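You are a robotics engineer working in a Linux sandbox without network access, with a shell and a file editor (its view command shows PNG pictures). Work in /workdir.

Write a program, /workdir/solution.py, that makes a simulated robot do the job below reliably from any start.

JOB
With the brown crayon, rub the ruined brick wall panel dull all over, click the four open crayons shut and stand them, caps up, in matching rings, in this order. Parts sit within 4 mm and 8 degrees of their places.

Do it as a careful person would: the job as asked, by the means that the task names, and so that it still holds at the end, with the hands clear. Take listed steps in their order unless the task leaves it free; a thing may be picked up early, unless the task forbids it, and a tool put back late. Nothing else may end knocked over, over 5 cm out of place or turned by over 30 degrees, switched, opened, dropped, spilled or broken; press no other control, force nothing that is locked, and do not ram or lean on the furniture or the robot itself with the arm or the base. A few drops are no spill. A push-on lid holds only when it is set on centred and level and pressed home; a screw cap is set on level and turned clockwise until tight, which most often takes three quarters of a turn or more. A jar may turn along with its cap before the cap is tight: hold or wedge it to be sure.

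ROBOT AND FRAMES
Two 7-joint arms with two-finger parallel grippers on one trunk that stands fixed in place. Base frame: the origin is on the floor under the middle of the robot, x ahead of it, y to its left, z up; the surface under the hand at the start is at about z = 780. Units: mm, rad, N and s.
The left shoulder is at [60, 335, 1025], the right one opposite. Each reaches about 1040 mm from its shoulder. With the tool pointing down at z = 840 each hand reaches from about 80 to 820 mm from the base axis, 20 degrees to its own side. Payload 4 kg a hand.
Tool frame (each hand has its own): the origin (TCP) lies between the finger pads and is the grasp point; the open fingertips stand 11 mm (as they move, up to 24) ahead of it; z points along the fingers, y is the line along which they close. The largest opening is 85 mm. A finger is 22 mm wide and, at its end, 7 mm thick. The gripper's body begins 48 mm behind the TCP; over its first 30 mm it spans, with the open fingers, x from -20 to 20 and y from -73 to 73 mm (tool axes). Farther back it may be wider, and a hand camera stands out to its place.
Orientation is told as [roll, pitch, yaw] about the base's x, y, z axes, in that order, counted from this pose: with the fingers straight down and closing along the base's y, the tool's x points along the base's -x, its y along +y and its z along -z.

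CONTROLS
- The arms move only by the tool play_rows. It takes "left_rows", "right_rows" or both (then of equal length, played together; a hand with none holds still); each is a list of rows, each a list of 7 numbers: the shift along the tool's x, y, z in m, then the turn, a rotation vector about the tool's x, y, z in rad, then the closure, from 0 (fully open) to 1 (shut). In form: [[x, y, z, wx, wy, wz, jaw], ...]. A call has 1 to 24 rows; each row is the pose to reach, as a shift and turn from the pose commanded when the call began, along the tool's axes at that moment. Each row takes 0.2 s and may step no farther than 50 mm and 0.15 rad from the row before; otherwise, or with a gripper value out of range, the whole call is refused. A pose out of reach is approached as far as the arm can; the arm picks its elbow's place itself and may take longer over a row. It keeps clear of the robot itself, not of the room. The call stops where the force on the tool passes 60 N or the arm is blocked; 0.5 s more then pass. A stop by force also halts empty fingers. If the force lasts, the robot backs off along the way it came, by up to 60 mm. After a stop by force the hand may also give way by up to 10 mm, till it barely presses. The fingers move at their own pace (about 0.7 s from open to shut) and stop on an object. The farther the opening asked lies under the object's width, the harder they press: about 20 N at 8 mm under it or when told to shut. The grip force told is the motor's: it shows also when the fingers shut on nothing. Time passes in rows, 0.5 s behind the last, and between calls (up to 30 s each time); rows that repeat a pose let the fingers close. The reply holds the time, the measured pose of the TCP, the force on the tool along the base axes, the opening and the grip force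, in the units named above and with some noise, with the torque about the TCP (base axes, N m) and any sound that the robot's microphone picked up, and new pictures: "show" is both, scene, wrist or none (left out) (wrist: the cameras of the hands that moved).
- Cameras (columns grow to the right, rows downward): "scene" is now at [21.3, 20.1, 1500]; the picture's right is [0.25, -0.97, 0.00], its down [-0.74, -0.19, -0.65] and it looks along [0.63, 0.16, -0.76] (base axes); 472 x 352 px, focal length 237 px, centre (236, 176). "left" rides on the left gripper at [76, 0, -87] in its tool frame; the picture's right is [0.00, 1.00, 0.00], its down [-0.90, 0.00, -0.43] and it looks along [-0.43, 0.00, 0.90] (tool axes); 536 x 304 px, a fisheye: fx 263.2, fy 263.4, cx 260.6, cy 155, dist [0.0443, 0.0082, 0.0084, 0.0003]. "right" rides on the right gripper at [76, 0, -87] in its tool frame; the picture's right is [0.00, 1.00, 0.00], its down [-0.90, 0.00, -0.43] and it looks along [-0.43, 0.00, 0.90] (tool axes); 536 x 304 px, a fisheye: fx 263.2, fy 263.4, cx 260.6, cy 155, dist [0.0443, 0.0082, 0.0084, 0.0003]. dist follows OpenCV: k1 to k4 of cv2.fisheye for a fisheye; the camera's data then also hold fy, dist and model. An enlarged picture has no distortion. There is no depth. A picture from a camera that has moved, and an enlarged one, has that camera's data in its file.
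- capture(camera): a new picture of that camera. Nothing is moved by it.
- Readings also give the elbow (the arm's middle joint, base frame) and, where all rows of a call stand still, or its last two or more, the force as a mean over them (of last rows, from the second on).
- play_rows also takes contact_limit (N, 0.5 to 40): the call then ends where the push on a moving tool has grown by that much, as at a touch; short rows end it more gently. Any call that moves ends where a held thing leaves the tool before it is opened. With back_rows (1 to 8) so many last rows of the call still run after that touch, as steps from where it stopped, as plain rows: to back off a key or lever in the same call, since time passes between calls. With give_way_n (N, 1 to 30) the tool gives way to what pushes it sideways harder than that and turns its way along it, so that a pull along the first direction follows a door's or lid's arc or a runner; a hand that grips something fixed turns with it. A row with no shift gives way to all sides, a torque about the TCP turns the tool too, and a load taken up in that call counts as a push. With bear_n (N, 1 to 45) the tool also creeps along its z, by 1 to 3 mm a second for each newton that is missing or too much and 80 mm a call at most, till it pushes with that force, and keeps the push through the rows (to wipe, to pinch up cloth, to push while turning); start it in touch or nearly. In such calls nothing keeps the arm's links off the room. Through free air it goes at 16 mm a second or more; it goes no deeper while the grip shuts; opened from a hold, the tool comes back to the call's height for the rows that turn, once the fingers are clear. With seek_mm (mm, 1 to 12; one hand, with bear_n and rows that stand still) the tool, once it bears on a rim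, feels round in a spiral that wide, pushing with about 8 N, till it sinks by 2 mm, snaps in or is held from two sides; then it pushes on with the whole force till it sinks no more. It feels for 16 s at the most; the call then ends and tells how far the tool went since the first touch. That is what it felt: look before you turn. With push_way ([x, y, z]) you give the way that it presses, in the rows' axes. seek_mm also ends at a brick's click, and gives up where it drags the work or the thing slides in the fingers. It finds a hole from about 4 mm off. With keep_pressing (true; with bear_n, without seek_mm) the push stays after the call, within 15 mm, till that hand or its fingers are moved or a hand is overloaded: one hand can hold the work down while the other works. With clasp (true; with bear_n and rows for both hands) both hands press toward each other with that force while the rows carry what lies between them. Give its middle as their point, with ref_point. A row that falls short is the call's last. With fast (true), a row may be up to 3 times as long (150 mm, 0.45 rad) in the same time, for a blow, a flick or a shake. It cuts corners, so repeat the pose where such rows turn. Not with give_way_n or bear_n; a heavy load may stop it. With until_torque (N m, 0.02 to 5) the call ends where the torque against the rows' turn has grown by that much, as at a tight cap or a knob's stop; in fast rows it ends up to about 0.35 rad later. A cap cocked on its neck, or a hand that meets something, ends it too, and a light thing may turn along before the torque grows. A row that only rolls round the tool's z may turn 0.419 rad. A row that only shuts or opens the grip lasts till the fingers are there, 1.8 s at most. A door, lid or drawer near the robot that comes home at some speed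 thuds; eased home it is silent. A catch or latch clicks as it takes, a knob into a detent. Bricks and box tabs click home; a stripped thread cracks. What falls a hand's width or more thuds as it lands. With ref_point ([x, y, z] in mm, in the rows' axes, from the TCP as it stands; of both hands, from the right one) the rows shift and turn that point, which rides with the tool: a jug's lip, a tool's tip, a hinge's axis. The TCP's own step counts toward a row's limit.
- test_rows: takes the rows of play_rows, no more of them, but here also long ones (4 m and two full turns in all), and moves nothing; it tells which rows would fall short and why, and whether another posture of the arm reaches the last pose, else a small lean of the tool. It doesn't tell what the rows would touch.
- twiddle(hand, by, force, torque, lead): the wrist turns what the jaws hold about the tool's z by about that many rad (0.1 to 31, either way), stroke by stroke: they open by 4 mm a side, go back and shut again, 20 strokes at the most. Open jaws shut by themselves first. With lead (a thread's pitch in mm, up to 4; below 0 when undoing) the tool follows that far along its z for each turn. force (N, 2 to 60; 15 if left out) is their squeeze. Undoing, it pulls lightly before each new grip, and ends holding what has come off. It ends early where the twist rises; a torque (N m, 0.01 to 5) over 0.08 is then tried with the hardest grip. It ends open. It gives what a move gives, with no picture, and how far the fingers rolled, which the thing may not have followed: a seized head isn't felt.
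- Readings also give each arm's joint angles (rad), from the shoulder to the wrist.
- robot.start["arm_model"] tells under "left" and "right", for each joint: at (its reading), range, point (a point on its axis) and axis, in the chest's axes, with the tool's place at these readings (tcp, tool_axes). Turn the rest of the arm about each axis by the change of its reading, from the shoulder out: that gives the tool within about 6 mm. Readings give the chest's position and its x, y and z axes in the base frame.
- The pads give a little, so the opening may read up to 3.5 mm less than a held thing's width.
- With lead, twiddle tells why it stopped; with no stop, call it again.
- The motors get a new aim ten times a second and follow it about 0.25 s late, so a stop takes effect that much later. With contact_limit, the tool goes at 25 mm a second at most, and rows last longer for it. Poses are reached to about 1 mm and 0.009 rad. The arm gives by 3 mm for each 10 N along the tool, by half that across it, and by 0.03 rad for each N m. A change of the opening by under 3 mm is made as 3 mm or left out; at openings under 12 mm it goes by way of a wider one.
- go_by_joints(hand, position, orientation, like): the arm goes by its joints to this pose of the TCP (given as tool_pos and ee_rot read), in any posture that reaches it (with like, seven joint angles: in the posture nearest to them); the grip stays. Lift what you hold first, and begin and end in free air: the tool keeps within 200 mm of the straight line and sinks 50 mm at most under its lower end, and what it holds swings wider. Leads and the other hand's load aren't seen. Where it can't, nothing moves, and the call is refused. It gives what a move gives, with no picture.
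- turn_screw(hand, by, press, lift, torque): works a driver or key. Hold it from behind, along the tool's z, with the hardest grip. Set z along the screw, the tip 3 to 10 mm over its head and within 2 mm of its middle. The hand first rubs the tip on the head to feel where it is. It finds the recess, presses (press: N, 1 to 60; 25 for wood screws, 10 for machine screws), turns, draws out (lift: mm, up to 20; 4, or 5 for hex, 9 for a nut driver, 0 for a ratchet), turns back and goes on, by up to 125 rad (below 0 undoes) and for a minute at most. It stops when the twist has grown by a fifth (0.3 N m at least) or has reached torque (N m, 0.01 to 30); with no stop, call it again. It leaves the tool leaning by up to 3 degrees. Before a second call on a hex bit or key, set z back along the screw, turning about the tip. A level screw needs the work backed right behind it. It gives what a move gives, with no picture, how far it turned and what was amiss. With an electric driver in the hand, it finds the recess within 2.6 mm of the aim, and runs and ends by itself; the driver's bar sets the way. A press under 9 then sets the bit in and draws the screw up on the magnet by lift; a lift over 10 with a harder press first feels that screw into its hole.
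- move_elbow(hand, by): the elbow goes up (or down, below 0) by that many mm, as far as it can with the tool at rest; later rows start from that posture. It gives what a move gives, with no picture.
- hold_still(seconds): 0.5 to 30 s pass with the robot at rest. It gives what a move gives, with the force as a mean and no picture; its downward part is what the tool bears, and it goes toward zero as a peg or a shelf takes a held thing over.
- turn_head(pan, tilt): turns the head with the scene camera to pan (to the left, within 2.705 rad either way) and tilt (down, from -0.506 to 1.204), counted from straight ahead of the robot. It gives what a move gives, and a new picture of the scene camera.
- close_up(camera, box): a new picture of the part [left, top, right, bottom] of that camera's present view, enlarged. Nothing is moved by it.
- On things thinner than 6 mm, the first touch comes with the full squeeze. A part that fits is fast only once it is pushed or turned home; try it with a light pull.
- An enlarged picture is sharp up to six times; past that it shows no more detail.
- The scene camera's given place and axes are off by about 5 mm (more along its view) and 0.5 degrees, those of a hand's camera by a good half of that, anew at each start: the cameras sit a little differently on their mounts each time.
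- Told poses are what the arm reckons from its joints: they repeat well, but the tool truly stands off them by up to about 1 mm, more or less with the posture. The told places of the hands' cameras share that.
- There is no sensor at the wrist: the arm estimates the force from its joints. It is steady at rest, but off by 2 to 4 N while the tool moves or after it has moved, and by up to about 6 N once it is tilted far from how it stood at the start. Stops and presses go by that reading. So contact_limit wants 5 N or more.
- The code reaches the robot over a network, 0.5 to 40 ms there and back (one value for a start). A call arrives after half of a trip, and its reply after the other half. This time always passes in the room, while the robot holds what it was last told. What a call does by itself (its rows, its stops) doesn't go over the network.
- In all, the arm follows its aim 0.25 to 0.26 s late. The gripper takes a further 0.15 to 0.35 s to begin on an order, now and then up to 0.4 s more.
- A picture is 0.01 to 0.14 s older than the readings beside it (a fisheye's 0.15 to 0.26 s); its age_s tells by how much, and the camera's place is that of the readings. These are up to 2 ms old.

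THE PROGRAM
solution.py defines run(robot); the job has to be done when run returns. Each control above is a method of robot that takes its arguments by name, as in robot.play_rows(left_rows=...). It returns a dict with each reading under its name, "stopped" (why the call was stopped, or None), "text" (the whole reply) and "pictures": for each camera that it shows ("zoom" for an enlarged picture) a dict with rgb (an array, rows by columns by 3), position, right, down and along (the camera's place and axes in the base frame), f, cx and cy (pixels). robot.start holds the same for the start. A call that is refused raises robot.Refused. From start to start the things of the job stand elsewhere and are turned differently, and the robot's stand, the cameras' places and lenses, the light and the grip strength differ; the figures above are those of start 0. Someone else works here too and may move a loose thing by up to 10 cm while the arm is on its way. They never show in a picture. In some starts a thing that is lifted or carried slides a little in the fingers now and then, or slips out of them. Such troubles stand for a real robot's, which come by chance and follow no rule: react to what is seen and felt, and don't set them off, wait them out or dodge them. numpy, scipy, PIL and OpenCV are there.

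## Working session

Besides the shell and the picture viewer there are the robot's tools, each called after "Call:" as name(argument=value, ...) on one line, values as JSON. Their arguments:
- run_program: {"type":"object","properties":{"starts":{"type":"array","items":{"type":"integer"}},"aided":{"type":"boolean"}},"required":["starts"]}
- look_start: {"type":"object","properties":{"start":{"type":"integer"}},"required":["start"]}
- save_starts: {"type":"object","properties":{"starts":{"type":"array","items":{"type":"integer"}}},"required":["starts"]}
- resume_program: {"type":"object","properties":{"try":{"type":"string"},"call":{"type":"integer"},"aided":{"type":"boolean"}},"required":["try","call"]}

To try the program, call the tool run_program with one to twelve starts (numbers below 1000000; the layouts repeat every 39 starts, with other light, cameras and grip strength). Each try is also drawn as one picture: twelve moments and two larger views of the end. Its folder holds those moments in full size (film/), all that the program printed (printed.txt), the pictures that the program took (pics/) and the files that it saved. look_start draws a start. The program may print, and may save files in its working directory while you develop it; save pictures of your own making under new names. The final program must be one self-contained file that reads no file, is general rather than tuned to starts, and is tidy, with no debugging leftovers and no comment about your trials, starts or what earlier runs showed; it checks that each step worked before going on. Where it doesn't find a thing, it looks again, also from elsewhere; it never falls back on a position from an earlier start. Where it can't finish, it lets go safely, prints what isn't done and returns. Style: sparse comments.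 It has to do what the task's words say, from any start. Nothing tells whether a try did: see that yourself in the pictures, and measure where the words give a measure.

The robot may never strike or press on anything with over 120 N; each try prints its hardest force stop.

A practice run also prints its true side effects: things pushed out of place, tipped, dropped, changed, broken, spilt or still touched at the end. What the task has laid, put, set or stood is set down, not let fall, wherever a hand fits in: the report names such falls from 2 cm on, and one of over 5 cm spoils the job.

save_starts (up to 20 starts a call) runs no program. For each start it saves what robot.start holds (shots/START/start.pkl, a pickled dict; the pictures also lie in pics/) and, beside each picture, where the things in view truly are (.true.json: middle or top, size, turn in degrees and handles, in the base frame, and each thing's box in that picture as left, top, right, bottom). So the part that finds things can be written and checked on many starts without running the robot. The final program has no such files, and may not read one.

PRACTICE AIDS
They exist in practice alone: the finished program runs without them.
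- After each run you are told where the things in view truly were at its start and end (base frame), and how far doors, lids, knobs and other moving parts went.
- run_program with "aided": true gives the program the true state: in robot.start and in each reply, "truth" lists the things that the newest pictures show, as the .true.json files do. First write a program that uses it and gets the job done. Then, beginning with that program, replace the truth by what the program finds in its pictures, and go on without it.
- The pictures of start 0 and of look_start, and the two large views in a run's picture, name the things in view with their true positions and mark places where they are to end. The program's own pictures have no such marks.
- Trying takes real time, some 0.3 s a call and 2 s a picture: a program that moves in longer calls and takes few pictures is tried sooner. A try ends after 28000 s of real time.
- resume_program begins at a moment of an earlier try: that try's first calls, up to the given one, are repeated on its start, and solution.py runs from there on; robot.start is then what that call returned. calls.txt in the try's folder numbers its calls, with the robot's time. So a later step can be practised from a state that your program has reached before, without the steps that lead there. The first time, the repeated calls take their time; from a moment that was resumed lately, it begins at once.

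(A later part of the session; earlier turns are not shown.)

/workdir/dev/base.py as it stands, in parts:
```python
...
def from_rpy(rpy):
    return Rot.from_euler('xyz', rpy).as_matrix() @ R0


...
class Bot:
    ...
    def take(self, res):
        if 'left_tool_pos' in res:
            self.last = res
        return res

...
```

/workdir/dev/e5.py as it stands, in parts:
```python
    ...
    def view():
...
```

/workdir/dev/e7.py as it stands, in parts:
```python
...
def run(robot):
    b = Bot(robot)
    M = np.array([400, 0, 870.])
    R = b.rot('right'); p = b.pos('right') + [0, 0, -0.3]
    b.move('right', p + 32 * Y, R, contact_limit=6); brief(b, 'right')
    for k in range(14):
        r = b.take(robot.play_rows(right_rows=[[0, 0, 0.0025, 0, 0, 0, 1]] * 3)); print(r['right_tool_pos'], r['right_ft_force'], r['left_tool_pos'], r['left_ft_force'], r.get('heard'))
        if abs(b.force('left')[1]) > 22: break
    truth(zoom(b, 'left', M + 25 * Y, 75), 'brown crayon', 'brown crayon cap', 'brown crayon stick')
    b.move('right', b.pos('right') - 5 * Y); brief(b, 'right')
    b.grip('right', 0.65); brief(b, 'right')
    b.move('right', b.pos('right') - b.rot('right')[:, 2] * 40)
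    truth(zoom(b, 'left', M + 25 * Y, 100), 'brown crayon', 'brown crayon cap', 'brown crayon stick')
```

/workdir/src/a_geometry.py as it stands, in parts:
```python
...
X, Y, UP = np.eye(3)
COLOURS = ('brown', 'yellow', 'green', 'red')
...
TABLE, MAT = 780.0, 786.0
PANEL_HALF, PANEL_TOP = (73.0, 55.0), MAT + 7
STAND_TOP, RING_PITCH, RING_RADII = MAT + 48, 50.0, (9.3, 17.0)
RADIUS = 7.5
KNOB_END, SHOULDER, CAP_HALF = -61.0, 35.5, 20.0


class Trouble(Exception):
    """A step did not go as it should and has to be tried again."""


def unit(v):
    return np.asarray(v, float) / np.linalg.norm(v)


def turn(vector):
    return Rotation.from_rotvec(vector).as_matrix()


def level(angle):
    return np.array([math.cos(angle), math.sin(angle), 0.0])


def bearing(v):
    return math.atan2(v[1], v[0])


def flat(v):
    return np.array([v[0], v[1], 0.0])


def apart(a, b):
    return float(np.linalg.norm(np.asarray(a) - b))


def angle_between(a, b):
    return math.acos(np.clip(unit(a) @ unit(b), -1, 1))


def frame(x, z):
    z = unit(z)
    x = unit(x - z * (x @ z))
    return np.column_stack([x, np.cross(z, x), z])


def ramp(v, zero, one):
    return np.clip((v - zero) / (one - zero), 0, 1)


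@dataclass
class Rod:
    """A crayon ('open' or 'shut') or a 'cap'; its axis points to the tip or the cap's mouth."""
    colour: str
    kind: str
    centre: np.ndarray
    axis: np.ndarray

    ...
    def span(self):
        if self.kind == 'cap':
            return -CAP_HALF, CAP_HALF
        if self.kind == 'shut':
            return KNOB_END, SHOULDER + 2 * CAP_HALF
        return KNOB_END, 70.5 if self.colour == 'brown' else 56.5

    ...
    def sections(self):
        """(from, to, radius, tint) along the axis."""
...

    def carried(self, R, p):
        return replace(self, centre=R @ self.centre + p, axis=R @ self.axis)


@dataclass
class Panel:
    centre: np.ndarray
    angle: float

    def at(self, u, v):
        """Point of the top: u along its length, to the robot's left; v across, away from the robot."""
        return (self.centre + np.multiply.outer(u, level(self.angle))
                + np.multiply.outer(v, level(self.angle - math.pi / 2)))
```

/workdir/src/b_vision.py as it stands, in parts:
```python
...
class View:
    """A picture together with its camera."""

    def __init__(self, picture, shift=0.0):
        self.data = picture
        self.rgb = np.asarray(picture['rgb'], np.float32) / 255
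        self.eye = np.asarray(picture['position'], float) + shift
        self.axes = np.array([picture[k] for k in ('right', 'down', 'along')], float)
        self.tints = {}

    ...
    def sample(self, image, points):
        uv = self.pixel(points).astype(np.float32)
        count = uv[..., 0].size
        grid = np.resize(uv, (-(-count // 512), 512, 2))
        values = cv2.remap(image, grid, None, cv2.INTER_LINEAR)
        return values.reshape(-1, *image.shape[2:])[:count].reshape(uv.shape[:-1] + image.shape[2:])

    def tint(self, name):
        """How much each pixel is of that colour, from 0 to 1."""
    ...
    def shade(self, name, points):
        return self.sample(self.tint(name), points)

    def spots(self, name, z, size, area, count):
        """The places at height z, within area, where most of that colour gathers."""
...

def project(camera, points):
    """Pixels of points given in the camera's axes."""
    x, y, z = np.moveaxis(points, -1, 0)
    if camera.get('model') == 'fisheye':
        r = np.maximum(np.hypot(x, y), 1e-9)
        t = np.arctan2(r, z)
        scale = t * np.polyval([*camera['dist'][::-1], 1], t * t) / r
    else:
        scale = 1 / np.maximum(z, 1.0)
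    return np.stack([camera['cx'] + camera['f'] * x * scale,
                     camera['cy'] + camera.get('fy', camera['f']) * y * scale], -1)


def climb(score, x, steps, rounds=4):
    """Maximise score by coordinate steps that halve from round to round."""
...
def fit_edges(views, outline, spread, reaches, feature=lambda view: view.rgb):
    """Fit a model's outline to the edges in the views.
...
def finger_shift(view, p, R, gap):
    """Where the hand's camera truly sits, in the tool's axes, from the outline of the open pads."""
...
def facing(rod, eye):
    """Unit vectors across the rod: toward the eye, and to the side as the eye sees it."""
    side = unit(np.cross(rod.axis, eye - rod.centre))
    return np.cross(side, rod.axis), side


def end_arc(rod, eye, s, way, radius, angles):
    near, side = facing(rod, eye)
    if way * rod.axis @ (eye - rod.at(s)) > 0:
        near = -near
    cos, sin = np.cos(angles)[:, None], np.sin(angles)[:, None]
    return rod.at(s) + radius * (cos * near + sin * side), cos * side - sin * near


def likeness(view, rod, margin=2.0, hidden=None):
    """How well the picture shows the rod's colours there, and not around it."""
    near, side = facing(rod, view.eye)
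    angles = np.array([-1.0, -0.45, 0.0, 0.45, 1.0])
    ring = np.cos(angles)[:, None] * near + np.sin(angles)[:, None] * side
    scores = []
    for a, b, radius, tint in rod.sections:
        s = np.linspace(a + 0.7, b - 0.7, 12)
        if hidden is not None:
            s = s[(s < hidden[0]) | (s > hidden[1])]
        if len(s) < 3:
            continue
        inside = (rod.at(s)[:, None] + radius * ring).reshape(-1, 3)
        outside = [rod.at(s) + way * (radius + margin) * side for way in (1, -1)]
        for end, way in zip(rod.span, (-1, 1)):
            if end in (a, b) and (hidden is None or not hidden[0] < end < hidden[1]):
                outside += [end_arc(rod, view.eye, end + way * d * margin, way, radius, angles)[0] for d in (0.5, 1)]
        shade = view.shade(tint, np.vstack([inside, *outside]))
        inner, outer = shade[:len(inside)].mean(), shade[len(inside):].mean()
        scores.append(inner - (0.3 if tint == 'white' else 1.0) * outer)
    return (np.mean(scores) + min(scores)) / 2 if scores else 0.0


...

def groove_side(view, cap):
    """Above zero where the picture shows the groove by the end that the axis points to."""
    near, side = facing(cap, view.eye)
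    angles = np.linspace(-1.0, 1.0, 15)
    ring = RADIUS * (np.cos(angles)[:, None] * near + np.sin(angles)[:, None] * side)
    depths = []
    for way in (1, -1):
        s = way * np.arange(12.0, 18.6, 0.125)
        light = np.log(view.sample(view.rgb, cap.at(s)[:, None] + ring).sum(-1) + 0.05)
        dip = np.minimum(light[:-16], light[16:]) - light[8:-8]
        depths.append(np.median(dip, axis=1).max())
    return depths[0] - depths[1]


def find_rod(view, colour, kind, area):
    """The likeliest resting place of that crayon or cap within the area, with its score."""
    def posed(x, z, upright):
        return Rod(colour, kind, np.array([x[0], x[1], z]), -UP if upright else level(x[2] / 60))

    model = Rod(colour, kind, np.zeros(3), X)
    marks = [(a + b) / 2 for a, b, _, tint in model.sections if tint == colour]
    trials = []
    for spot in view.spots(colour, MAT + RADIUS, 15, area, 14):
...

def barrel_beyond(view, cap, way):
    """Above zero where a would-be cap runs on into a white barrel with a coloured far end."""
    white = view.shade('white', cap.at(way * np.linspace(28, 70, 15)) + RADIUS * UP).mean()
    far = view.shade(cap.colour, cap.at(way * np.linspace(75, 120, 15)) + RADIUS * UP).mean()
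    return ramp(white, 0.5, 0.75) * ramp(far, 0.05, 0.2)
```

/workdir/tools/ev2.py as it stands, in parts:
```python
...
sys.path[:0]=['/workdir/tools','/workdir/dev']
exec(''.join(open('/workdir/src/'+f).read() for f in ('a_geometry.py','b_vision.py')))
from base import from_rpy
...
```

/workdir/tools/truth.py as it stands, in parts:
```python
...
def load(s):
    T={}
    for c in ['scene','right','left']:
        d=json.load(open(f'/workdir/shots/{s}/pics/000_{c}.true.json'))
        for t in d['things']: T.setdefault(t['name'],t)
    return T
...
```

```bash
cd /workdir/src && python3 - <<'E'
s=open('a_geometry.py').read()
s=s.replace('''class Panel:
    centre: np.ndarray
    angle: float

    def at(self, u, v):
        """Point of the top: u along its length, to the robot's left; v across, away from the robot."""''','''class Panel:
    centre: np.ndarray
    angle: float
    half: tuple = PANEL_HALF

    def at(self, u, v):
        """Point of the top: u runs to the robot's left, v away from the robot."""''')
open('a_geometry.py','w').write(s)
E
cat > c_things.py <<'E'


# ---------------------------------------------------------------- panel and stand

def panel_outline(panel, eye):
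    """Silhouette of the panel: the foot of the sides that face the eye, else the edge of the top."""
    parts = []
    t = np.linspace(-0.85, 0.85, 14)
    for u, v in ((1, 0), (-1, 0), (0, 1), (0, -1)):
        points = panel.at(panel.half[0] * (u + t * abs(v)), panel.half[1] * (v + t * abs(u)))
        normal = panel.at(u, v) - panel.centre
        if normal @ (eye - points[0]) > 0:
            points[:, 2] = MAT
        parts.append((points, np.tile(normal, (len(t), 1)), np.tile(3 * np.cross(UP, normal), (len(t), 1))))
    return [np.vstack(column) for column in zip(*parts)]


def find_panel(view, area):
    def posed(x):
        return Panel(np.array([x[0], x[1], PANEL_TOP]), x[2] / 80)

    def score(x, margin):
        panel = posed(x)
        u, v = np.meshgrid(*(np.linspace(-h + 3, h - 3, 13) for h in PANEL_HALF))
        points, normals, _ = panel_outline(panel, view.eye)
        rim = view.shade('warm', points - margin * normals).mean() - view.shade('warm', points + margin * normals).mean()
        return min(1.0, view.shade('brick', panel.at(u, v)).mean() / 0.45) * rim

    starts = [[*spot[:2], 80 * angle] for spot in view.spots('brick', PANEL_TOP, 90, area, 4)
              for angle in np.radians(np.arange(0, 180, 20))]
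    rough = [climb(lambda x: score(x, 12), x, [12, 12, 12], 2)[1] for x in starts]
    if not rough:
        return 0.0, None
    x = max((climb(lambda x: score(x, 4), x, [4, 4, 4], 2) for x in rough), key=lambda t: t[0])[1]
    x += fit_edges([view], lambda d, _: panel_outline(posed(x + d), view.eye), [5.0] * 3, (5, 3),
                   lambda v: v.tint('warm'))[0]
    panel = posed(x)
    quarters = round(panel.angle / (math.pi / 2)) - 1
    return score(x, 3), Panel(panel.centre, panel.angle - quarters * math.pi / 2,
                              PANEL_HALF[::-1] if quarters % 2 else PANEL_HALF)


def ring_outline(centres, radius=RING_RADII[1]):
    normals = np.array([level(a) for a in np.linspace(0, 2 * math.pi, 32, endpoint=False)] * len(centres))
    return np.repeat(centres, 32, 0) + radius * normals, normals, np.cross(UP, normals)


def ring_likeness(view, centre, colour):
    on, off = (ring_outline([centre], r)[0] for r in (13.0, 20.5))
    if colour != 'brown':
        return view.shade(colour, on).mean() - view.shade(colour, off).mean()
    dark, light = (view.sample(view.rgb, points).max(1) for points in (on, off))
    return ramp(dark / (light + 0.01), 0.9, 0.65).mean()


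def find_rings(view, area):
    """Centres of the stand's four rings, by colour."""
    def corners(x):
        reach = RING_PITCH / math.sqrt(2)
        return np.array([[x[0], x[1], STAND_TOP] + reach * level(x[2] / 35 + k * math.pi / 2) for k in range(4)])

    def score(x, order):
        return np.mean([ring_likeness(view, centre, colour) for centre, colour in zip(corners(x), order)])

    trials = []
    for spot in view.spots('green', STAND_TOP, 45, area, 4):
        _, (gx, gy) = climb(lambda x: ring_likeness(view, [*x, STAND_TOP], 'green'), spot[:2], [6, 6], 3)
        for angle in np.radians(np.arange(0, 360, 10)):
            x = [*([gx, gy] - RING_PITCH / math.sqrt(2) * level(angle)[:2]), 35 * angle]
            for rest in itertools.permutations(('brown', 'yellow', 'red')):
                trials.append((score(x, ('green', *rest)), x, ('green', *rest)))
    if not trials:
        return 0.0, None
    _, x, order = max(trials, key=lambda t: t[0])
    _, x = climb(lambda x: score(x, order), x, [2, 2, 2], 2)
    x += fit_edges([view], lambda d, _: ring_outline(corners(x + d)), [4.0] * 3, (4, 2.5))[0]
    return score(x, order), dict(zip(order, corners(x)))
E
cat > ../tools/ev3.py <<'E'
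import sys,pickle,time
sys.path[:0]=['/workdir/tools','/workdir/dev']
exec(''.join(open('/workdir/src/'+f).read() for f in ('a_geometry.py','b_vision.py','c_things.py')))
from base import from_rpy
np.set_printoptions(precision=1,suppress=True,linewidth=170)
AREA=(250,920,-450,450)
for s in (0,2,5,8,17,20,23,33):
    D=pickle.load(open(f'/workdir/runs/015_start{s}/data.pkl','rb'))
    sh={};T={}
    for d in D:
        T.update({t['name']:t for t in d['truth']})
    for d in D:
        R=from_rpy(d['rpy']);h=d['hand'];n=d['tag']
        if n=='fingers_zoom':
            sh[h],q=finger_shift(View(d['pic']),d['pos'],R,d['gap'])
        if h not in sh or (s==8 and h=='right'): continue
        v=View(d['pic'],R@sh[h]); t0=time.time(); out=[]
        if n in('survey','ruined brick wall panel'):
            sc,p=find_panel(v,AREA); out.append(f"panel {sc:.2f} {p and (p.centre-T['ruined brick wall panel']['centre'])[:2]} {p and math.degrees(p.angle):.1f}")
        if n in('survey','crayon stand'):
            sc,p=find_rings(v,AREA); out.append(f"rings {sc:.2f} {p and (p['green']-T['crayon stand']['centre'])[:2]}{p and (p['red']-T['crayon stand']['centre'])[:2]}")
        if n=='survey':
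            for c in COLOURS:
                for k in('open','cap'):
                    sc,r=find_rod(v,c,k,AREA); nm=c+' crayon'+(' cap' if k=='cap' else '')
                    e=apart(r.centre,T[nm]['centre']) if r else -1
                    out.append(f"{c[0]}{k[0]} {sc:.2f}/{e:.0f}"+('U' if r and r.upright else ''))
        if out: print(s,h[0],n[:6],' '.join(out),round(time.time()-t0,1))
E
cd ../tools; python3 ev3.py
```

```text
0 l survey panel 0.72 [ 2.8 -2.6] 74.9 rings 0.98 [33.7 23.1][-16.3  23.8] bo 0.32/181 bc 0.51/242 yo 0.22/4 yc 0.63/4 go 0.64/7 gc 0.77/4 ro 0.63/7 rc 0.74/6 8.1
0 l ruined panel 0.74 [-0.8  1.2] 76.6 0.2
0 l crayon rings 1.00 [25.9 24.5][-24.1  24.5] 0.2
0 r survey panel 0.90 [0.7 0.1] 75.9 rings 0.34 [204.2  72.1][225.2  26.7] bo 0.33/457 bc 0.54/13 yo 0.39/3 yc 0.49/383 go 0.57/1 gc 0.82/1 ro 0.51/2 rc 0.70/1 8.9
2 l survey panel 0.63 [-0.3 -1. ] 76.0 rings 0.98 [25.9 23.7][-24.1  24. ] bo 0.45/2 bc 0.65/3U yo 0.15/29 yc 0.56/2 go 0.66/2 gc 0.79/1 ro 0.58/2 rc 0.65/148U 9.2
2 l ruined panel 0.75 [3. 1.] 76.0 0.6
2 l crayon rings 0.99 [25.8 22.1][-24.1  22.8] 0.3
2 r survey panel 0.35 [ 3.6 -2.5] 75.5 rings 0.23 [-157.7 -155.8][-203.6 -135.9] bo 0.46/7 bc 0.59/22 yo 0.27/39 yc 0.44/336 go 0.69/3 gc 0.82/4 ro 0.51/4 rc 0.56/238 8.1
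5 l survey panel 0.75 [ 1.7 -2.6] 75.6 rings 0.97 [28.9 22.2][-21.1  22.5] bo 0.53/3 bc 0.58/13U yo 0.18/43 yc 0.67/3 go 0.61/3 gc 0.74/2 ro 0.61/4 rc 0.65/2 8.7
5 l ruined panel 0.83 [1.9 0.5] 76.0 0.3
5 l crayon rings 0.98 [25.8 27.7][-24.2  27.7] 0.2
5 r survey panel 0.79 [ 3.7 -1. ] 75.8 rings 0.79 [29.2 26.1][-20.8  26.1] bo 0.54/3 bc 0.69/17 yo 0.18/67 yc 0.61/6 go 0.65/3 gc 0.74/3 ro 0.58/3 rc 0.66/4 8.3
8 l survey panel 0.80 [ 1.8 -0.9] 76.1 rings 0.92 [26.6 24.6][-23.4  24.5] bo 0.29/356 bc 0.64/8U yo 0.26/4 yc 0.74/2 go 0.66/3 gc 0.82/3 ro 0.64/2 rc 0.64/3 9.0
8 l ruined panel 0.84 [-0.   0.3] 75.6 0.3
8 l crayon rings 0.99 [26.3 24.3][-23.7  24. ] 0.3
17 l survey panel 0.69 [0.  1.3] 76.6 rings 0.31 [-169.1   13.2][-206.5  -20. ] bo 0.50/9 bc 0.60/14 yo 0.28/50 yc 0.58/4 go 0.73/2 gc 0.82/0 ro 0.64/1 rc 0.69/2 8.5
17 l ruined panel 0.74 [1.3 0.6] 75.7 0.3
17 l crayon rings 0.99 [25.3 23.4][-24.7  23.7] 0.3
17 r survey panel 0.75 [2.3 0.1] 76.1 rings 0.99 [26.8 25.5][-23.2  25.4] bo 0.50/1 bc 0.54/280 yo 0.34/3 yc 0.65/4 go 0.71/1 gc 0.76/1 ro 0.63/1 rc 0.61/77U 8.6
20 l survey panel 0.79 [1.2 0. ] 75.7 rings 0.98 [27.7 25.2][-22.3  25.3] bo 0.49/2 bc 0.66/17 yo 0.19/41 yc 0.73/2 go 0.72/2 gc 0.73/2 ro 0.70/2 rc 0.67/2 8.2
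20 l ruined panel 0.90 [-0.3  1.2] 75.7 0.3
20 l crayon rings 0.99 [26.6 24.9][-23.4  25.1] 0.3
20 r survey panel 0.85 [-0.   3.5] 75.9 rings 0.97 [25.8 30.5][-24.2  30. ] bo 0.30/357 bc 0.72/3U yo 0.40/3 yc 0.68/4 go 0.61/5 gc 0.84/2 ro 0.57/5 rc 0.57/4 8.1
23 l survey panel 0.67 [ 1.  -2.1] 75.5 rings 0.24 [-158.6 -153.4][-123.6  -92. ] bo 0.53/2 bc 0.53/144 yo 0.17/45 yc 0.73/4 go 0.66/3 gc 0.75/2 ro 0.59/4 rc 0.62/2 7.4
23 l ruined panel 0.77 [4.7 0.6] 75.8 0.2
23 l crayon rings 0.99 [26.  24.2][-24.   24.3] 0.3
23 r survey panel 0.83 [ 1.9 -1.7] 75.6 rings 0.96 [28.7 26.2][-21.3  25.9] bo 0.57/2 bc 0.73/3U yo 0.45/5 yc 0.76/5 go 0.62/3 gc 0.83/2 ro 0.55/2 rc 0.66/3 7.9
33 l survey panel 0.69 [0.7 1.3] 75.1 rings 0.96 [29.3 26.6][-20.7  27.1] bo 0.52/2 bc 0.72/15 yo 0.25/48 yc 0.73/1 go 0.61/4 gc 0.68/183U ro 0.62/5 rc 0.59/3 8.3
33 l ruined panel 0.81 [-1.2  1.2] 75.7 0.3
33 l crayon rings 0.98 [25.8 25.5][-24.2  25.4] 0.4
33 r survey panel 0.80 [-1.2  3.5] 76.1 rings 0.96 [22.7 30.8][-27.3  30.2] bo 0.60/2 bc 0.73/3U yo 0.35/7 yc 0.53/495 go 0.54/4 gc 0.81/2 ro 0.48/4 rc 0.60/5 9.3
```

```bash
cd /workdir/tools && cat > t1.py <<'E'
import pickle,numpy as np,cv2
np.set_printoptions(precision=2,suppress=True,linewidth=200)
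def gains(rgb):
    rgb=rgb.astype(np.float32)/255
    g=rgb.max(2); base=cv2.morphologyEx(g,cv2.MORPH_OPEN,np.ones((9,9)))
    m=(base<0.35)&(g-base>0.15)&(g<0.95)
    if m.sum()<300: return np.zeros(3)
    c=np.median(rgb[m]/rgb[m].mean(1,keepdims=True),0)
    return np.r_[c[0]/c[1],c[2]/c[1],np.percentile(g[m],80)]
for s in (0,2,5,17,33):
    D=pickle.load(open(f'/workdir/runs/015_start{s}/data.pkl','rb'))
    for h in('left','right'):
        print(s,h[0],*[gains(d['pic']['rgb']) for d in D if d['hand']==h and 'fing' not in d['tag']])
E
python3 t1.py
```

```text
0 l [0.96 1.03 0.6 ] [0.96 1.04 0.7 ] [0.96 1.03 0.77] [0.95 1.03 0.65] [0.97 1.02 0.69] [0.95 1.04 0.75] [0.97 1.02 0.78]
0 r [1.01 1.01 0.58] [1.01 1.01 0.71] [1.01 1.01 0.71] [1.02 1.   0.54] [1.02 1.   0.71] [1.02 1.   0.68]
2 l [1.05 0.97 0.59] [1.03 0.98 0.73] [1.04 0.97 0.72] [1.04 0.98 0.64] [1.05 0.97 0.74] [1.04 0.98 0.72] [1.04 0.97 0.75]
2 r [1.11 0.95 0.7 ] [1.1  0.96 0.75] [1.11 0.96 0.8 ] [1.13 0.95 0.61] [1.13 0.94 0.54] [1.12 0.95 0.8 ]
5 l [1.02 0.98 0.6 ] [1.02 0.98 0.63] [1.01 0.99 0.65] [1.01 0.99 0.64] [1.02 0.99 0.71] [1.01 0.99 0.67] [1.02 0.99 0.7 ]
5 r [1.   0.98 0.55] [1.   0.99 0.7 ] [0.99 1.   0.71] [1.01 0.99 0.55] [1.   0.99 0.73] [1.   0.99 0.67]
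17 l [1.06 0.96 0.6 ] [1.06 0.97 0.73] [1.07 0.96 0.76] [1.07 0.96 0.6 ] [1.09 0.94 0.55] [1.06 0.97 0.75] [1.07 0.96 0.79]
17 r [1.04 0.98 0.63] [1.03 0.99 0.74] [1.03 0.99 0.78] [1.05 0.97 0.58] [1.04 0.98 0.73] [1.04 0.98 0.78]
33 l [1.04 0.97 0.6 ] [1.03 0.98 0.63] [1.04 0.97 0.78] [1.05 0.97 0.64] [1.06 0.96 0.73] [1.04 0.98 0.76] [1.04 0.97 0.77]
33 r [1.02 0.98 0.62] [1.01 0.99 0.74] [1.01 1.   0.72] [1.03 0.98 0.54] [1.03 0.98 0.6 ] [1.02 0.99 0.71]
```

```bash
cd /workdir/src && python3 - <<'E'
s=open('b_vision.py').read()
s=s.replace('''    def __init__(self, picture, shift=0.0):
        self.data = picture
        self.rgb = np.asarray(picture['rgb'], np.float32) / 255
''','''    def __init__(self, picture, shift=0.0, gains=1.0):
        self.data = picture
        self.rgb = np.float32(np.asarray(picture['rgb']) / 255 * gains)
''')
s=s.replace('''def project(camera, points):''','''def white_gains(view):
    """Gains that make the grid lines of the mat grey."""
    light = view.rgb.max(2)
    ground = cv2.morphologyEx(light, cv2.MORPH_OPEN, np.ones((9, 9)))
    lines = view.rgb[(ground < 0.35) & (light > ground + 0.15) & (light < 0.95)]
    if len(lines) < 300:
        return 1.0
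    return 1 / np.clip(np.median(lines / lines.mean(1, keepdims=True), 0), 0.85, 1.15)


def project(camera, points):''')
a=s.index('def likeness'); b=s.index('def groove_side')
s=s[:a]+'''def likeness(view, rod, margin=2.0, hidden=(0, 0)):
    """How well the picture shows the rod's colours there and not around it, apart from a hidden stretch."""
    near, side = facing(rod, view.eye)
    angles = np.array([-1.0, -0.45, 0.0, 0.45, 1.0])
    ring = np.cos(angles)[:, None] * near + np.sin(angles)[:, None] * side
    scores = []
    for a, b, radius, tint in rod.sections:
        s = np.linspace(a + 0.7, b - 0.7, 12)
        s = s[(s <= hidden[0]) | (s >= hidden[1])]
        if len(s) < 2:
            continue
        inside = (rod.at(s)[:, None] + radius * ring).reshape(-1, 3)
        outside = [rod.at(s) + way * (radius + margin) * side for way in (1, -1)]
        for end, way in zip(rod.span, (-1, 1)):
            if end in (a, b) and not hidden[0] < end < hidden[1]:
                outside += [end_arc(rod, view.eye, end + way * d * margin, way, radius, angles)[0] for d in (0.5, 1)]
        shade = view.shade(tint, np.vstack([inside, *outside]))
        inner, outer = shade[:len(inside)].mean(), shade[len(inside):].mean()
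        scores.append(inner - (0.3 if tint == 'white' else 1.0) * outer)
    return (np.mean(scores) + min(scores)) / 2 if scores else 0.0


def rod_outline(rod, eye, hidden=(0, 0)):
    """The rod's silhouette and the border of its white barrel, apart from a hidden stretch."""
    near, side = facing(rod, eye)
    s, radius = np.array([(s, r) for a, b, r, _ in rod.sections for s in np.arange(a + 3, b - 2, 2.5)
                          if not hidden[0] < s < hidden[1]]).reshape(-1, 2).T
    lean = (radius / (near @ (eye - rod.centre)))[:, None]
    parts = [(rod.at(s) + radius[:, None] * (way * side * np.sqrt(1 - lean ** 2) + lean * near),
              np.tile(way * side, (len(s), 1)), np.tile(1.2 * rod.axis, (len(s), 1))) for way in (1, -1)]
    arcs = [(rod.span[0], -1, rod.sections[0][2] - 0.8), (rod.span[1], 1, rod.sections[-1][2] - 0.8)]
    if rod.kind != 'cap':
        arcs.append((rod.sections[1][0], 0, RADIUS))
    if rod.kind == 'shut':
        arcs.append((SHOULDER, 0, RADIUS))
    for s, way, radius in arcs:
        if not hidden[0] < s < hidden[1]:
            points, runs = end_arc(rod, eye, s, way, radius, np.linspace(-0.6, 0.6, 5))
            parts.append((points, np.tile(rod.axis, (5, 1)), 0.7 * runs))
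    return [np.vstack(column) for column in zip(*parts)]


def fit_held(held, p, R, views, search=True):
    """Where a rod sits in the fingers of the hand at p, R; the first view is that hand's own."""
    def pinch(rod):
        return (PAD_MIDDLE - rod.centre) @ rod.axis

    def posed(rod, x):
        """x: slide, sink and tip between the pads, then shift and swing across them."""
        sink = np.cross(rod.axis, Y)
        axis = turn((x[2] * Y + x[4] * sink) / 50) @ rod.axis
        return replace(rod, axis=axis, centre=rod.at(pinch(rod)) + x[1] * sink + x[3] * Y + (x[0] - pinch(rod)) * axis)

    def hidden(rod, view):
        s = pinch(rod)
        if view is views[0]:
            return (s - 12, s + 12) if rod.kind != 'cap' else (-99, s + 9)
        return (-99, s + 12) if rod.axis[0] > 0 else (s - 12, 99)

    def score(rod, x):
        return np.mean([likeness(v, posed(rod, x).carried(R, p), 1.5, hidden(rod, v)) for v in views])

    held = replace(held, centre=held.centre * [1, 0, 1], axis=unit(held.axis * [1, 0, 1]))
    if search:
        def biased(x):
            return score(held, [*x, 0, 0]) - 0.003 * np.linalg.norm(x * [1, 2, 2])

        starts = sorted(itertools.product(range(-20, 21, 4), (0,), range(-18, 19, 6)), key=lambda x: -biased(np.array(x)))
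        _, x = max((climb(biased, x, [2, 2, 2], 3) for x in starts[:3]), key=lambda t: t[0])
        held = posed(held, [*x, 0, 0])
    x, _ = fit_edges(views, lambda x, v: rod_outline(posed(held, x).carried(R, p), v.eye, hidden(held, v)),
                     [2.0, 1.0, 1.5, 0.7, 0.7], (2.5, 1.2))
    return score(held, x), posed(held, x)


'''+s[b:]
a=s.index('def find_rod'); b=s.index('def barrel_beyond')
s=s[:a]+'''def find_rods(view, area, colour, kind):
    """Likely resting places of that crayon or cap within the area, each with its score."""
    def posed(x, z, upright):
        return Rod(colour, kind, np.array([x[0], x[1], z]), -UP if upright else level(x[2] / 60))

    def sighted(spot, z):
        return spot + (view.eye - spot) * (z - spot[2]) / (view.eye[2] - spot[2])

    marks = [(a + b) / 2 for a, b, _, tint in posed([0] * 3, 0, False).sections if tint == colour]
    angles = np.radians(np.arange(0, 180, 15) if kind == 'cap' else np.arange(0, 360, 6))
    trials = []
    for spot in view.spots(colour, MAT + RADIUS, 15, area, 14):
        floor = view.floor(spot)
        z = floor + RADIUS
        places = [([*(sighted(spot, z) - mark * level(angle))[:2], 60 * angle], z, False)
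                  for angle in angles for mark in marks]
        trials += sorted(((likeness(view, posed(*place), 3.5), place) for place in places), key=lambda t: -t[0])[:2]
        if kind == 'cap':
            place = ([*sighted(spot, floor + CAP_HALF + 6)[:2], 0], floor + CAP_HALF, True)
            trials.append((likeness(view, posed(*place), 3.5), place))
    found = []
    for _, (x, z, upright) in sorted(trials, key=lambda t: -t[0])[:10]:
        _, x = climb(lambda x: likeness(view, posed(x, z, upright), 3.0), x, [4] * 3, 2)
        score, x = climb(lambda x: sum(likeness(view, posed(x, z, upright), m) for m in (0.7, 2)) / 2, x, [1] * 3, 3)
        rod = posed(x, z, upright)
        if kind == 'cap' and not upright:
            score -= max(barrel_beyond(view, rod, way) for way in (1, -1))
            if groove_side(view, rod) < 0:
                rod.axis = -rod.axis
        found.append((score, rod))
    return found


'''+s[b:]
open('b_vision.py','w').write(s)
s=open('a_geometry.py').read()
s=s.replace('''KNOB_END, SHOULDER, CAP_HALF = -61.0, 35.5, 20.0
''','''KNOB_END, SHOULDER, CAP_HALF = -61.0, 35.5, 20.0

# In the tool's axes, in mm.
FINGERTIP = 23.5
PAD_MIDDLE = np.array([0.0, 0.0, 15.0])
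CAMERA = np.array([76.0, 0.0, -87.0])
''')
s=s.replace('''def frame(x, z):
    z = unit(z)
    x = unit(x - z * (x @ z))
    return np.column_stack([x, np.cross(z, x), z])
''','''def frame(x, toward):
    """Axes with x as given and z as near to toward as it can be."""
    y = unit(np.cross(toward, x))
    return np.column_stack([unit(x), y, np.cross(unit(x), y)])


def pointing_down(yaw):
    return frame(-level(yaw), -UP)
''')
s=s.replace('''    def carried(self, R, p):
        return replace(self, centre=R @ self.centre + p, axis=R @ self.axis)
''','''    def carried(self, R, p):
        return replace(self, centre=R @ self.centre + p, axis=R @ self.axis)

    def hand_pose(self, s, point, axis, fingers):
        """For a rod in the tool's axes: the tool's pose that brings its place s to the point, along axis."""
        R = frame(axis, fingers) @ frame(self.axis, UP).T
        return point - R @ self.at(s), R
''')
open('a_geometry.py','w').write(s)
s=open('c_things.py').read()
s=s.replace('''    if not rough:
        return 0.0, None
''','''    if not rough:
        return []
''').replace('''    return score(x, 3), Panel(panel.centre, panel.angle - quarters * math.pi / 2,
                              PANEL_HALF[::-1] if quarters % 2 else PANEL_HALF)''','''    half = PANEL_HALF[::-1] if quarters % 2 else PANEL_HALF
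    return [(score(x, 3), Panel(panel.centre, panel.angle - quarters * math.pi / 2, half))]''')
s=s.replace('''    if not trials:
        return 0.0, None
''','''    if not trials:
        return []
''').replace("    return score(x, order), dict(zip(order, corners(x)))","    return [(score(x, order), Stand(corners(x).mean(0), dict(zip(order, corners(x)))))]").replace('def find_rings(view, area):\n    """Centres of the stand\'s four rings, by colour."""','def find_stand(view, area):')
open('c_things.py','w').write(s)
open('a_geometry.py','a').write('''

@dataclass
class Stand:
    centre: np.ndarray
    rings: dict
''')
E
cat > d_hand.py <<'E'


# ---------------------------------------------------------------- one arm

def straight(start, end, step=35.0):
    """Poses from start (left out) to end, in steps that a row may take."""
    (p, R), (q, S) = start, end
    twist = Rotation.from_matrix(R.T @ S).as_rotvec()
    n = max(1, math.ceil(apart(p, q) / step), math.ceil(np.linalg.norm(twist) / 0.12))
    return [(p + (q - p) * k / n, R @ turn(twist * k / n)) for k in range(1, n + 1)]


def yaw_and_lean(R):
    cross = np.cross(-UP, R[:, 2])
    lean = cross * angle_between(-UP, R[:, 2]) / max(np.linalg.norm(cross), 1e-9)
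    return bearing(-turn(-lean) @ R[:, 0]), lean


class Hand:
    def __init__(self, job, name):
        self.job, self.name = job, name
        self.side = 1 if name == 'left' else -1
        self.shoulder = np.array([60.0, 335.0 * self.side, 1025.0])
        self.jaw = 0.0
        self.held = None
        self.camera_shift, self.gains = np.zeros(3), 1.0

    def reading(self, key):
        return np.array(self.job.readings[f'{self.name}_{key}'], float)

    @property
    def pos(self):
        return self.reading('tool_pos')

    @property
    def rot(self):
        return Rotation.from_euler('xyz', self.reading('ee_rot')).as_matrix() @ pointing_down(0)

    @property
    def pose(self):
        return self.pos, self.rot

    @property
    def gap(self):
        return float(self.reading('finger_gap'))

    @property
    def rod(self):
        """What the hand holds, in the base frame."""
        return self.held.carried(self.rot, self.pos)

    def rows(self, poses):
        p, R = self.pose
        return {self.name + '_rows': [
            [float(v) for v in (*(R.T @ (q - p) / 1000), *Rotation.from_matrix(R.T @ S).as_rotvec(), self.jaw)]
            for q, S in poses]}

    def play(self, poses, **options):
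        for k in range(0, len(poses), 24):
            part = poses[k:k + 24]
            reply = self.job.call('play_rows', **self.rows(part), **options)
            self.job.check_holds()
            if reply['stopped'] and 'contact_limit' in options:
                break
            strayed = apart(self.pos, part[-1][0]) > 12 or np.trace(self.rot.T @ part[-1][1]) < 2.99
            if reply['stopped'] or (strayed and not options):
                raise Trouble(f'the {self.name} hand did not get there: {reply["stopped"] or "it fell short"}')
        return reply

    def move(self, p, R=None, step=25.0):
        path = straight(self.pose, (p, self.rot if R is None else R), step)
        self.play(path + path[-1:])

    def settle(self, p, R, within=0.5):
        for _ in range(3):
            self.move(p, R, 10.0)
            if apart(self.pos, p) < within:
                break

    def feel(self, p, R, limit=5.0):
        """Go toward p until the hand meets something. Returns the reply; 'stopped' tells a touch."""
        return self.play(straight(self.pose, (p, R), 4.0), contact_limit=limit)

    def bear(self, poses, force, **options):
        return self.play(poses, bear_n=force, push_way=[float(v) for v in self.rot.T @ -UP], **options)

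    def set_gap(self, gap):
        self.jaw = 1 - gap / 85
        self.play([self.pose] * 2)

    def windup(self, p, R):
        """How far the hand is turned from the end of the last joint's range, where the camera faces the shoulder."""
        outward = bearing(p - 300 * R[:, 2] - self.shoulder)
        return (self.side * (yaw_and_lean(R)[0] - outward) + 0.3) % (2 * math.pi) - 0.3

    def hull(self):
        """Spheres (x, y, z, radius) around the hand and what it holds."""
        half = max(self.gap, 85 * (1 - self.jaw)) / 2
        spheres = [(0, way * (half + y), z, r) for way in (1, -1) for y, z, r in ((3, 12, 13), (12, -30, 22))]
        spheres += [(0, 0, z, 50) for z in (-95, -160, -230, -300)] + [(*CAMERA, 32)]
        if self.held:
            spheres += [(*self.held.at(s), RADIUS) for s in np.linspace(*self.held.span, 6)]
        return np.array(spheres, float)

    def clear_height(self, p, R, hull):
        """The lowest height at which the hand, turned so, passes over everything at p."""
        offsets = hull[:, :3] @ R.T
        floor = np.full(len(hull), MAT + 26)
        for centre, radius, top in self.job.obstacles():
            near = np.linalg.norm((p + offsets - centre)[:, :2], axis=1) < radius + hull[:, 3] + 15
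            floor[near] = np.maximum(floor[near], top + 14)
        return (floor + hull[:, 3] - offsets[:, 2]).max()

    def route(self, p, R):
        """Corners of a way to p, R that passes over everything and turns the wrist within its range."""
        start, S = self.pose
        (yaw0, lean0), (yaw1, lean1) = yaw_and_lean(S), yaw_and_lean(R)
        wound = self.windup(start, S)
        wound += 2 * math.pi * round((math.pi - self.reading('joint angles')[6] - wound) / (2 * math.pi))
        yaw1 += 2 * math.pi * round((self.side * (self.windup(p, R) - wound) - (yaw1 - yaw0)) / (2 * math.pi))
        hull, way = self.hull(), []
        for t in np.linspace(0, 1, 25):
            q = start + t * (p - start)
            Q = turn(lean0 + t * (lean1 - lean0)) @ pointing_down(yaw0 + t * (yaw1 - yaw0))
            way.append((q, Q, self.clear_height(q, Q, hull)))
        top = max(z for *_, z in way)
        ends = np.linspace(max(top, start[2]), max(top, p[2]), len(way))
        return [(flat(q) + z * UP, Q) for (q, Q, _), z in zip(way, ends)][::3] + [(p, R)]

    def reaches(self, *poses):
        if any(apart(p - 300 * R[:, 2], self.shoulder) > 830 for p, R in poses):
            return False
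        reply = self.job.call('test_rows', **self.rows(self.route(*poses[0]) + list(poses[1:])))
        return 'every row is in reach' in reply['text'].lower()

    def travel(self, p, R):
        up, *over, down = self.route(p, R)
        path = straight(self.pose, up, 20.0) + [up]
        for pose in over:
            path += straight(path[-1], pose)
        self.play(path + path[-1:] + straight(path[-1], down, 20.0) + [down])

    def rest(self):
        """Out of the other hand's way."""
        if self.pos[1] * self.side < 290 or self.pos[0] > 420:
            self.travel(np.array([370.0, 340.0 * self.side, 850.0 if self.held else 940.0]), pointing_down(self.side))

    def unwind(self):
        """Go by the joints to an easy posture, high up and to the side."""
        like = [0.0, 0.0, 0.0, 1.55, 0.0, 1.6, 2.1]
        p, yaw = [400.0, 340.0 * self.side, 1080.0], float(self.side)
        try:
            self.job.call('go_by_joints', hand=self.name, position=p, orientation=[0.0, 0.0, yaw], like=like)
        except Trouble:
            self.travel(np.array(p), pointing_down(yaw))

    def view(self, points=None, margin=20.0):
        """A picture of the hand's camera: all of it, or enlarged around these points."""
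        if points is None:
            picture = self.job.call('capture', camera=self.name)['pictures'][self.name]
        else:
            lens = self.job.robot.start['pictures'][self.name]
            size = np.array(lens['rgb'].shape[1::-1])
            axes = np.array([[0, 1, 0], [-0.903, 0, -0.431], [-0.431, 0, 0.903]])
            seen = ((np.reshape(points, (-1, 3)) - self.pos) @ self.rot - CAMERA - self.camera_shift) @ axes.T
            uv = project(lens, seen)
            half = min(np.ptp(uv, axis=0).max() / 2 + margin * lens['f'] / np.linalg.norm(seen, axis=1).min(), size[1] / 2)
            middle = np.clip((uv.min(0) + uv.max(0)) / 2, half, size - half)
            box = [int(v) for v in (*(middle - half), *(middle + half))]
            picture = self.job.call('close_up', camera=self.name, box=box)['pictures']['zoom']
        return View(picture, self.rot @ self.camera_shift, self.gains)

    def hover(self, point, R, distance=200.0):
        """The pose from which the camera has the point well in view."""
        return point - R @ (CAMERA + distance * np.array([-0.35, 0, 0.937])), R

    def calibrate(self):
        for x, y in ((305, 150), (320, 250), (350, 60), (280, 200)):
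            self.travel(np.array([x, y * self.side, 880.0]), pointing_down(0.15 * self.side))
            p, R = self.pose
            view = self.view(p + np.array([[11, 48, 11], [-11, -48, -12]]) @ R.T, 10)
            shift, share = finger_shift(view, p, R, self.gap)
            if share > 0.7:
                self.camera_shift = shift
                return

    def inspect(self, *others, search=True):
        """Measure anew how the rod sits in the fingers, from this hand's camera and any other views."""
        own = others[0] if others else self.view(self.rod.at(np.array(self.held.span)), 22)
        score, held = fit_held(self.held, *self.pose, [own, *others[1:]], search)
        if score < 0.25:
            raise Trouble(f'the {held.name} is not as it should be in the fingers')
        self.held = held
E
cat > e_job.py <<'E'


# ---------------------------------------------------------------- the job

@dataclass
class Grip:
    """Take a rod at its place s, with that end (1: tip, -1: knob) ahead and the hand slanted and rolled."""
    s: float
    slant: float = 0.0
    ahead: int = 1
    roll: float = 0.0

    def held(self, rod):
        if rod.upright:
            axis = np.array([0.64, 0.0, 0.768])
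            return replace(rod, centre=np.array([0.0, 0.0, 14.0]) + 8.2 * axis, axis=axis)
        sin, cos = math.sin(self.slant), math.cos(self.slant)
        corner = np.array([-11.0 if self.slant else 0.0, 0.0, FINGERTIP])
        axis = self.ahead * np.array([cos, 0.0, sin])
        return replace(rod, centre=corner + 6.0 * np.array([sin, 0.0, -cos]) - self.s * axis, axis=axis)

    def pose(self, rod, hand):
        outward = bearing(rod.centre - hand.shoulder)
        if rod.upright:
            fingers = level(outward + hand.side * (0.4 + self.roll))
        else:
            across = np.cross(UP, rod.axis)
            fingers = -UP + math.tan(self.roll) * across * np.sign(across @ level(outward))
        return self.held(rod).hand_pose(0.0, rod.centre, rod.axis, fingers)


RUBBING_GRIP = Grip(17.0, math.radians(35))
CAPPING_GRIP = Grip(0.0)
CAP_GRIP = Grip(-8.0)
STANDING_GRIP = Grip(14.0, math.radians(45), -1)


def around(point, reach):
    return point[0] - reach, point[0] + reach, point[1] - reach, point[1] + reach


def box(point, reach):
    return point + reach * np.array([X, -X, Y, -Y])


class Job:
    def __init__(self, robot):
        self.robot, self.readings = robot, robot.start
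        self.left, self.right = self.hands = Hand(self, 'left'), Hand(self, 'right')
        self.loose = {}
        self.panel = self.stand = None
        self.surveys = []
        self.strokes = {hand: 0 for hand in self.hands}
        self.shut, self.stood = set(), set()

    def call(self, control, **arguments):
        try:
            reply = getattr(self.robot, control)(**arguments)
        except self.robot.Refused as refusal:
            raise Trouble(f'{control} was refused: {refusal}') from None
        if 'left_tool_pos' in reply:
            self.readings = reply
        return reply

    def other(self, hand):
        return self.left if hand is self.right else self.right

    def check_holds(self):
        for hand in self.hands:
            if hand.held and hand.gap < 9:
                rod, hand.held = hand.rod, None
                self.loose[rod.name] = replace(rod, centre=flat(rod.centre) + (MAT + RADIUS) * UP, axis=level(bearing(rod.axis)))
                raise Trouble(f'the {rod.name} slipped out of the fingers')

    def obstacles(self):
        """(place, radius, top) of whatever stands higher than a lying crayon."""
        tall = [(rod.centre, RADIUS, rod.centre[2] + CAP_HALF) for rod in self.loose.values() if rod.upright]
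        if self.stand:
            tall.append((self.stand.centre, 70.0, STAND_TOP))
            tall += [(self.stand.rings[colour], RADIUS + 4, STAND_TOP + 100) for colour in self.stood]
        return tall

    # ------------------------------------------------------------ looking

    def lookouts(self, near):
        """Move an empty hand from one high viewpoint to the next, nearest first."""
        places = [(self.left, 590, 110), (self.right, 640, -130), (self.left, 670, 30), (self.right, 520, -20),
                  (self.left, 390, 120), (self.right, 390, -120), (self.left, 560, 300), (self.right, 480, -280)]
        for hand, x, y in sorted(places, key=lambda t: apart(t[1:], near[:2])):
            if not hand.held:
                self.other(hand).rest()
                self.look_down(hand, x, y)
                yield hand

    def look_down(self, hand, x, y):
        hand.jaw = 0.0
        p = np.array([x, y, 1070.0])
        hand.travel(p, pointing_down(hand.side * max(0.0, hand.side * bearing(p - hand.shoulder) + 0.3)))
        hand.move(hand.pos)

    def confirm(self, hand, wide, find, size, near):
        """Pick candidates from a wide picture and judge each in an enlarged one."""
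        found = [(score - 0.001 * max(0.0, apart(thing.centre, near) - 220), thing) for score, thing in find(wide, BENCH)]
        tried = []
        for score, thing in sorted(found, key=lambda t: -t[0]):
            if score < 0.15 or len(tried) == 3:
                break
            if all(apart(thing.centre, place) > 25 for place in tried):
                tried.append(thing.centre)
                close = find(hand.view(box(thing.centre, size), 0), around(thing.centre, size))
                score, thing = max(close, key=lambda t: t[0], default=(0, None))
                if score > SURE:
                    return thing
        return None

    def search(self, name, find, size, near):
        for hand in self.lookouts(near):
            thing = self.confirm(hand, hand.view(), find, size, near)
            if thing:
                return thing
        raise Trouble(f'the {name} is not to be seen')

    def rod_finder(self, colour, kind):
        def find(view, area):
            return [(score, rod) for score, rod in find_rods(view, area, colour, kind) if not self.taken(rod)]
        return find

    def taken(self, rod):
        """Whether that place belongs to the stand, the panel or, for a cap, its own crayon."""
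        if self.stand and apart(rod.centre[:2], self.stand.centre[:2]) < 52:
            return True
        crayon = self.loose.get(rod.colour + ' crayon')
        return rod.kind == 'cap' and crayon is not None and distance_between(rod, crayon) < 8

    def where(self, colour, kind):
        """The last known place of a crayon or cap; it is searched for if there is none."""
        name = Rod(colour, kind, X, X).name
        if name not in self.loose:
            self.loose[name] = self.search(name, self.rod_finder(colour, kind), 45 if kind == 'cap' else 95,
                                           self.lost.get(name, self.panel.centre))
        return self.loose[name]

    def survey(self):
        for hand in self.hands:
            hand.unwind()
        for hand in self.hands:
            hand.calibrate()
            self.look_down(hand, 400, 110 * hand.side)
            hand.gains = white_gains(hand.view())
            self.surveys.append(hand.view())
            hand.rest()
E
```

```text
(no output)
```

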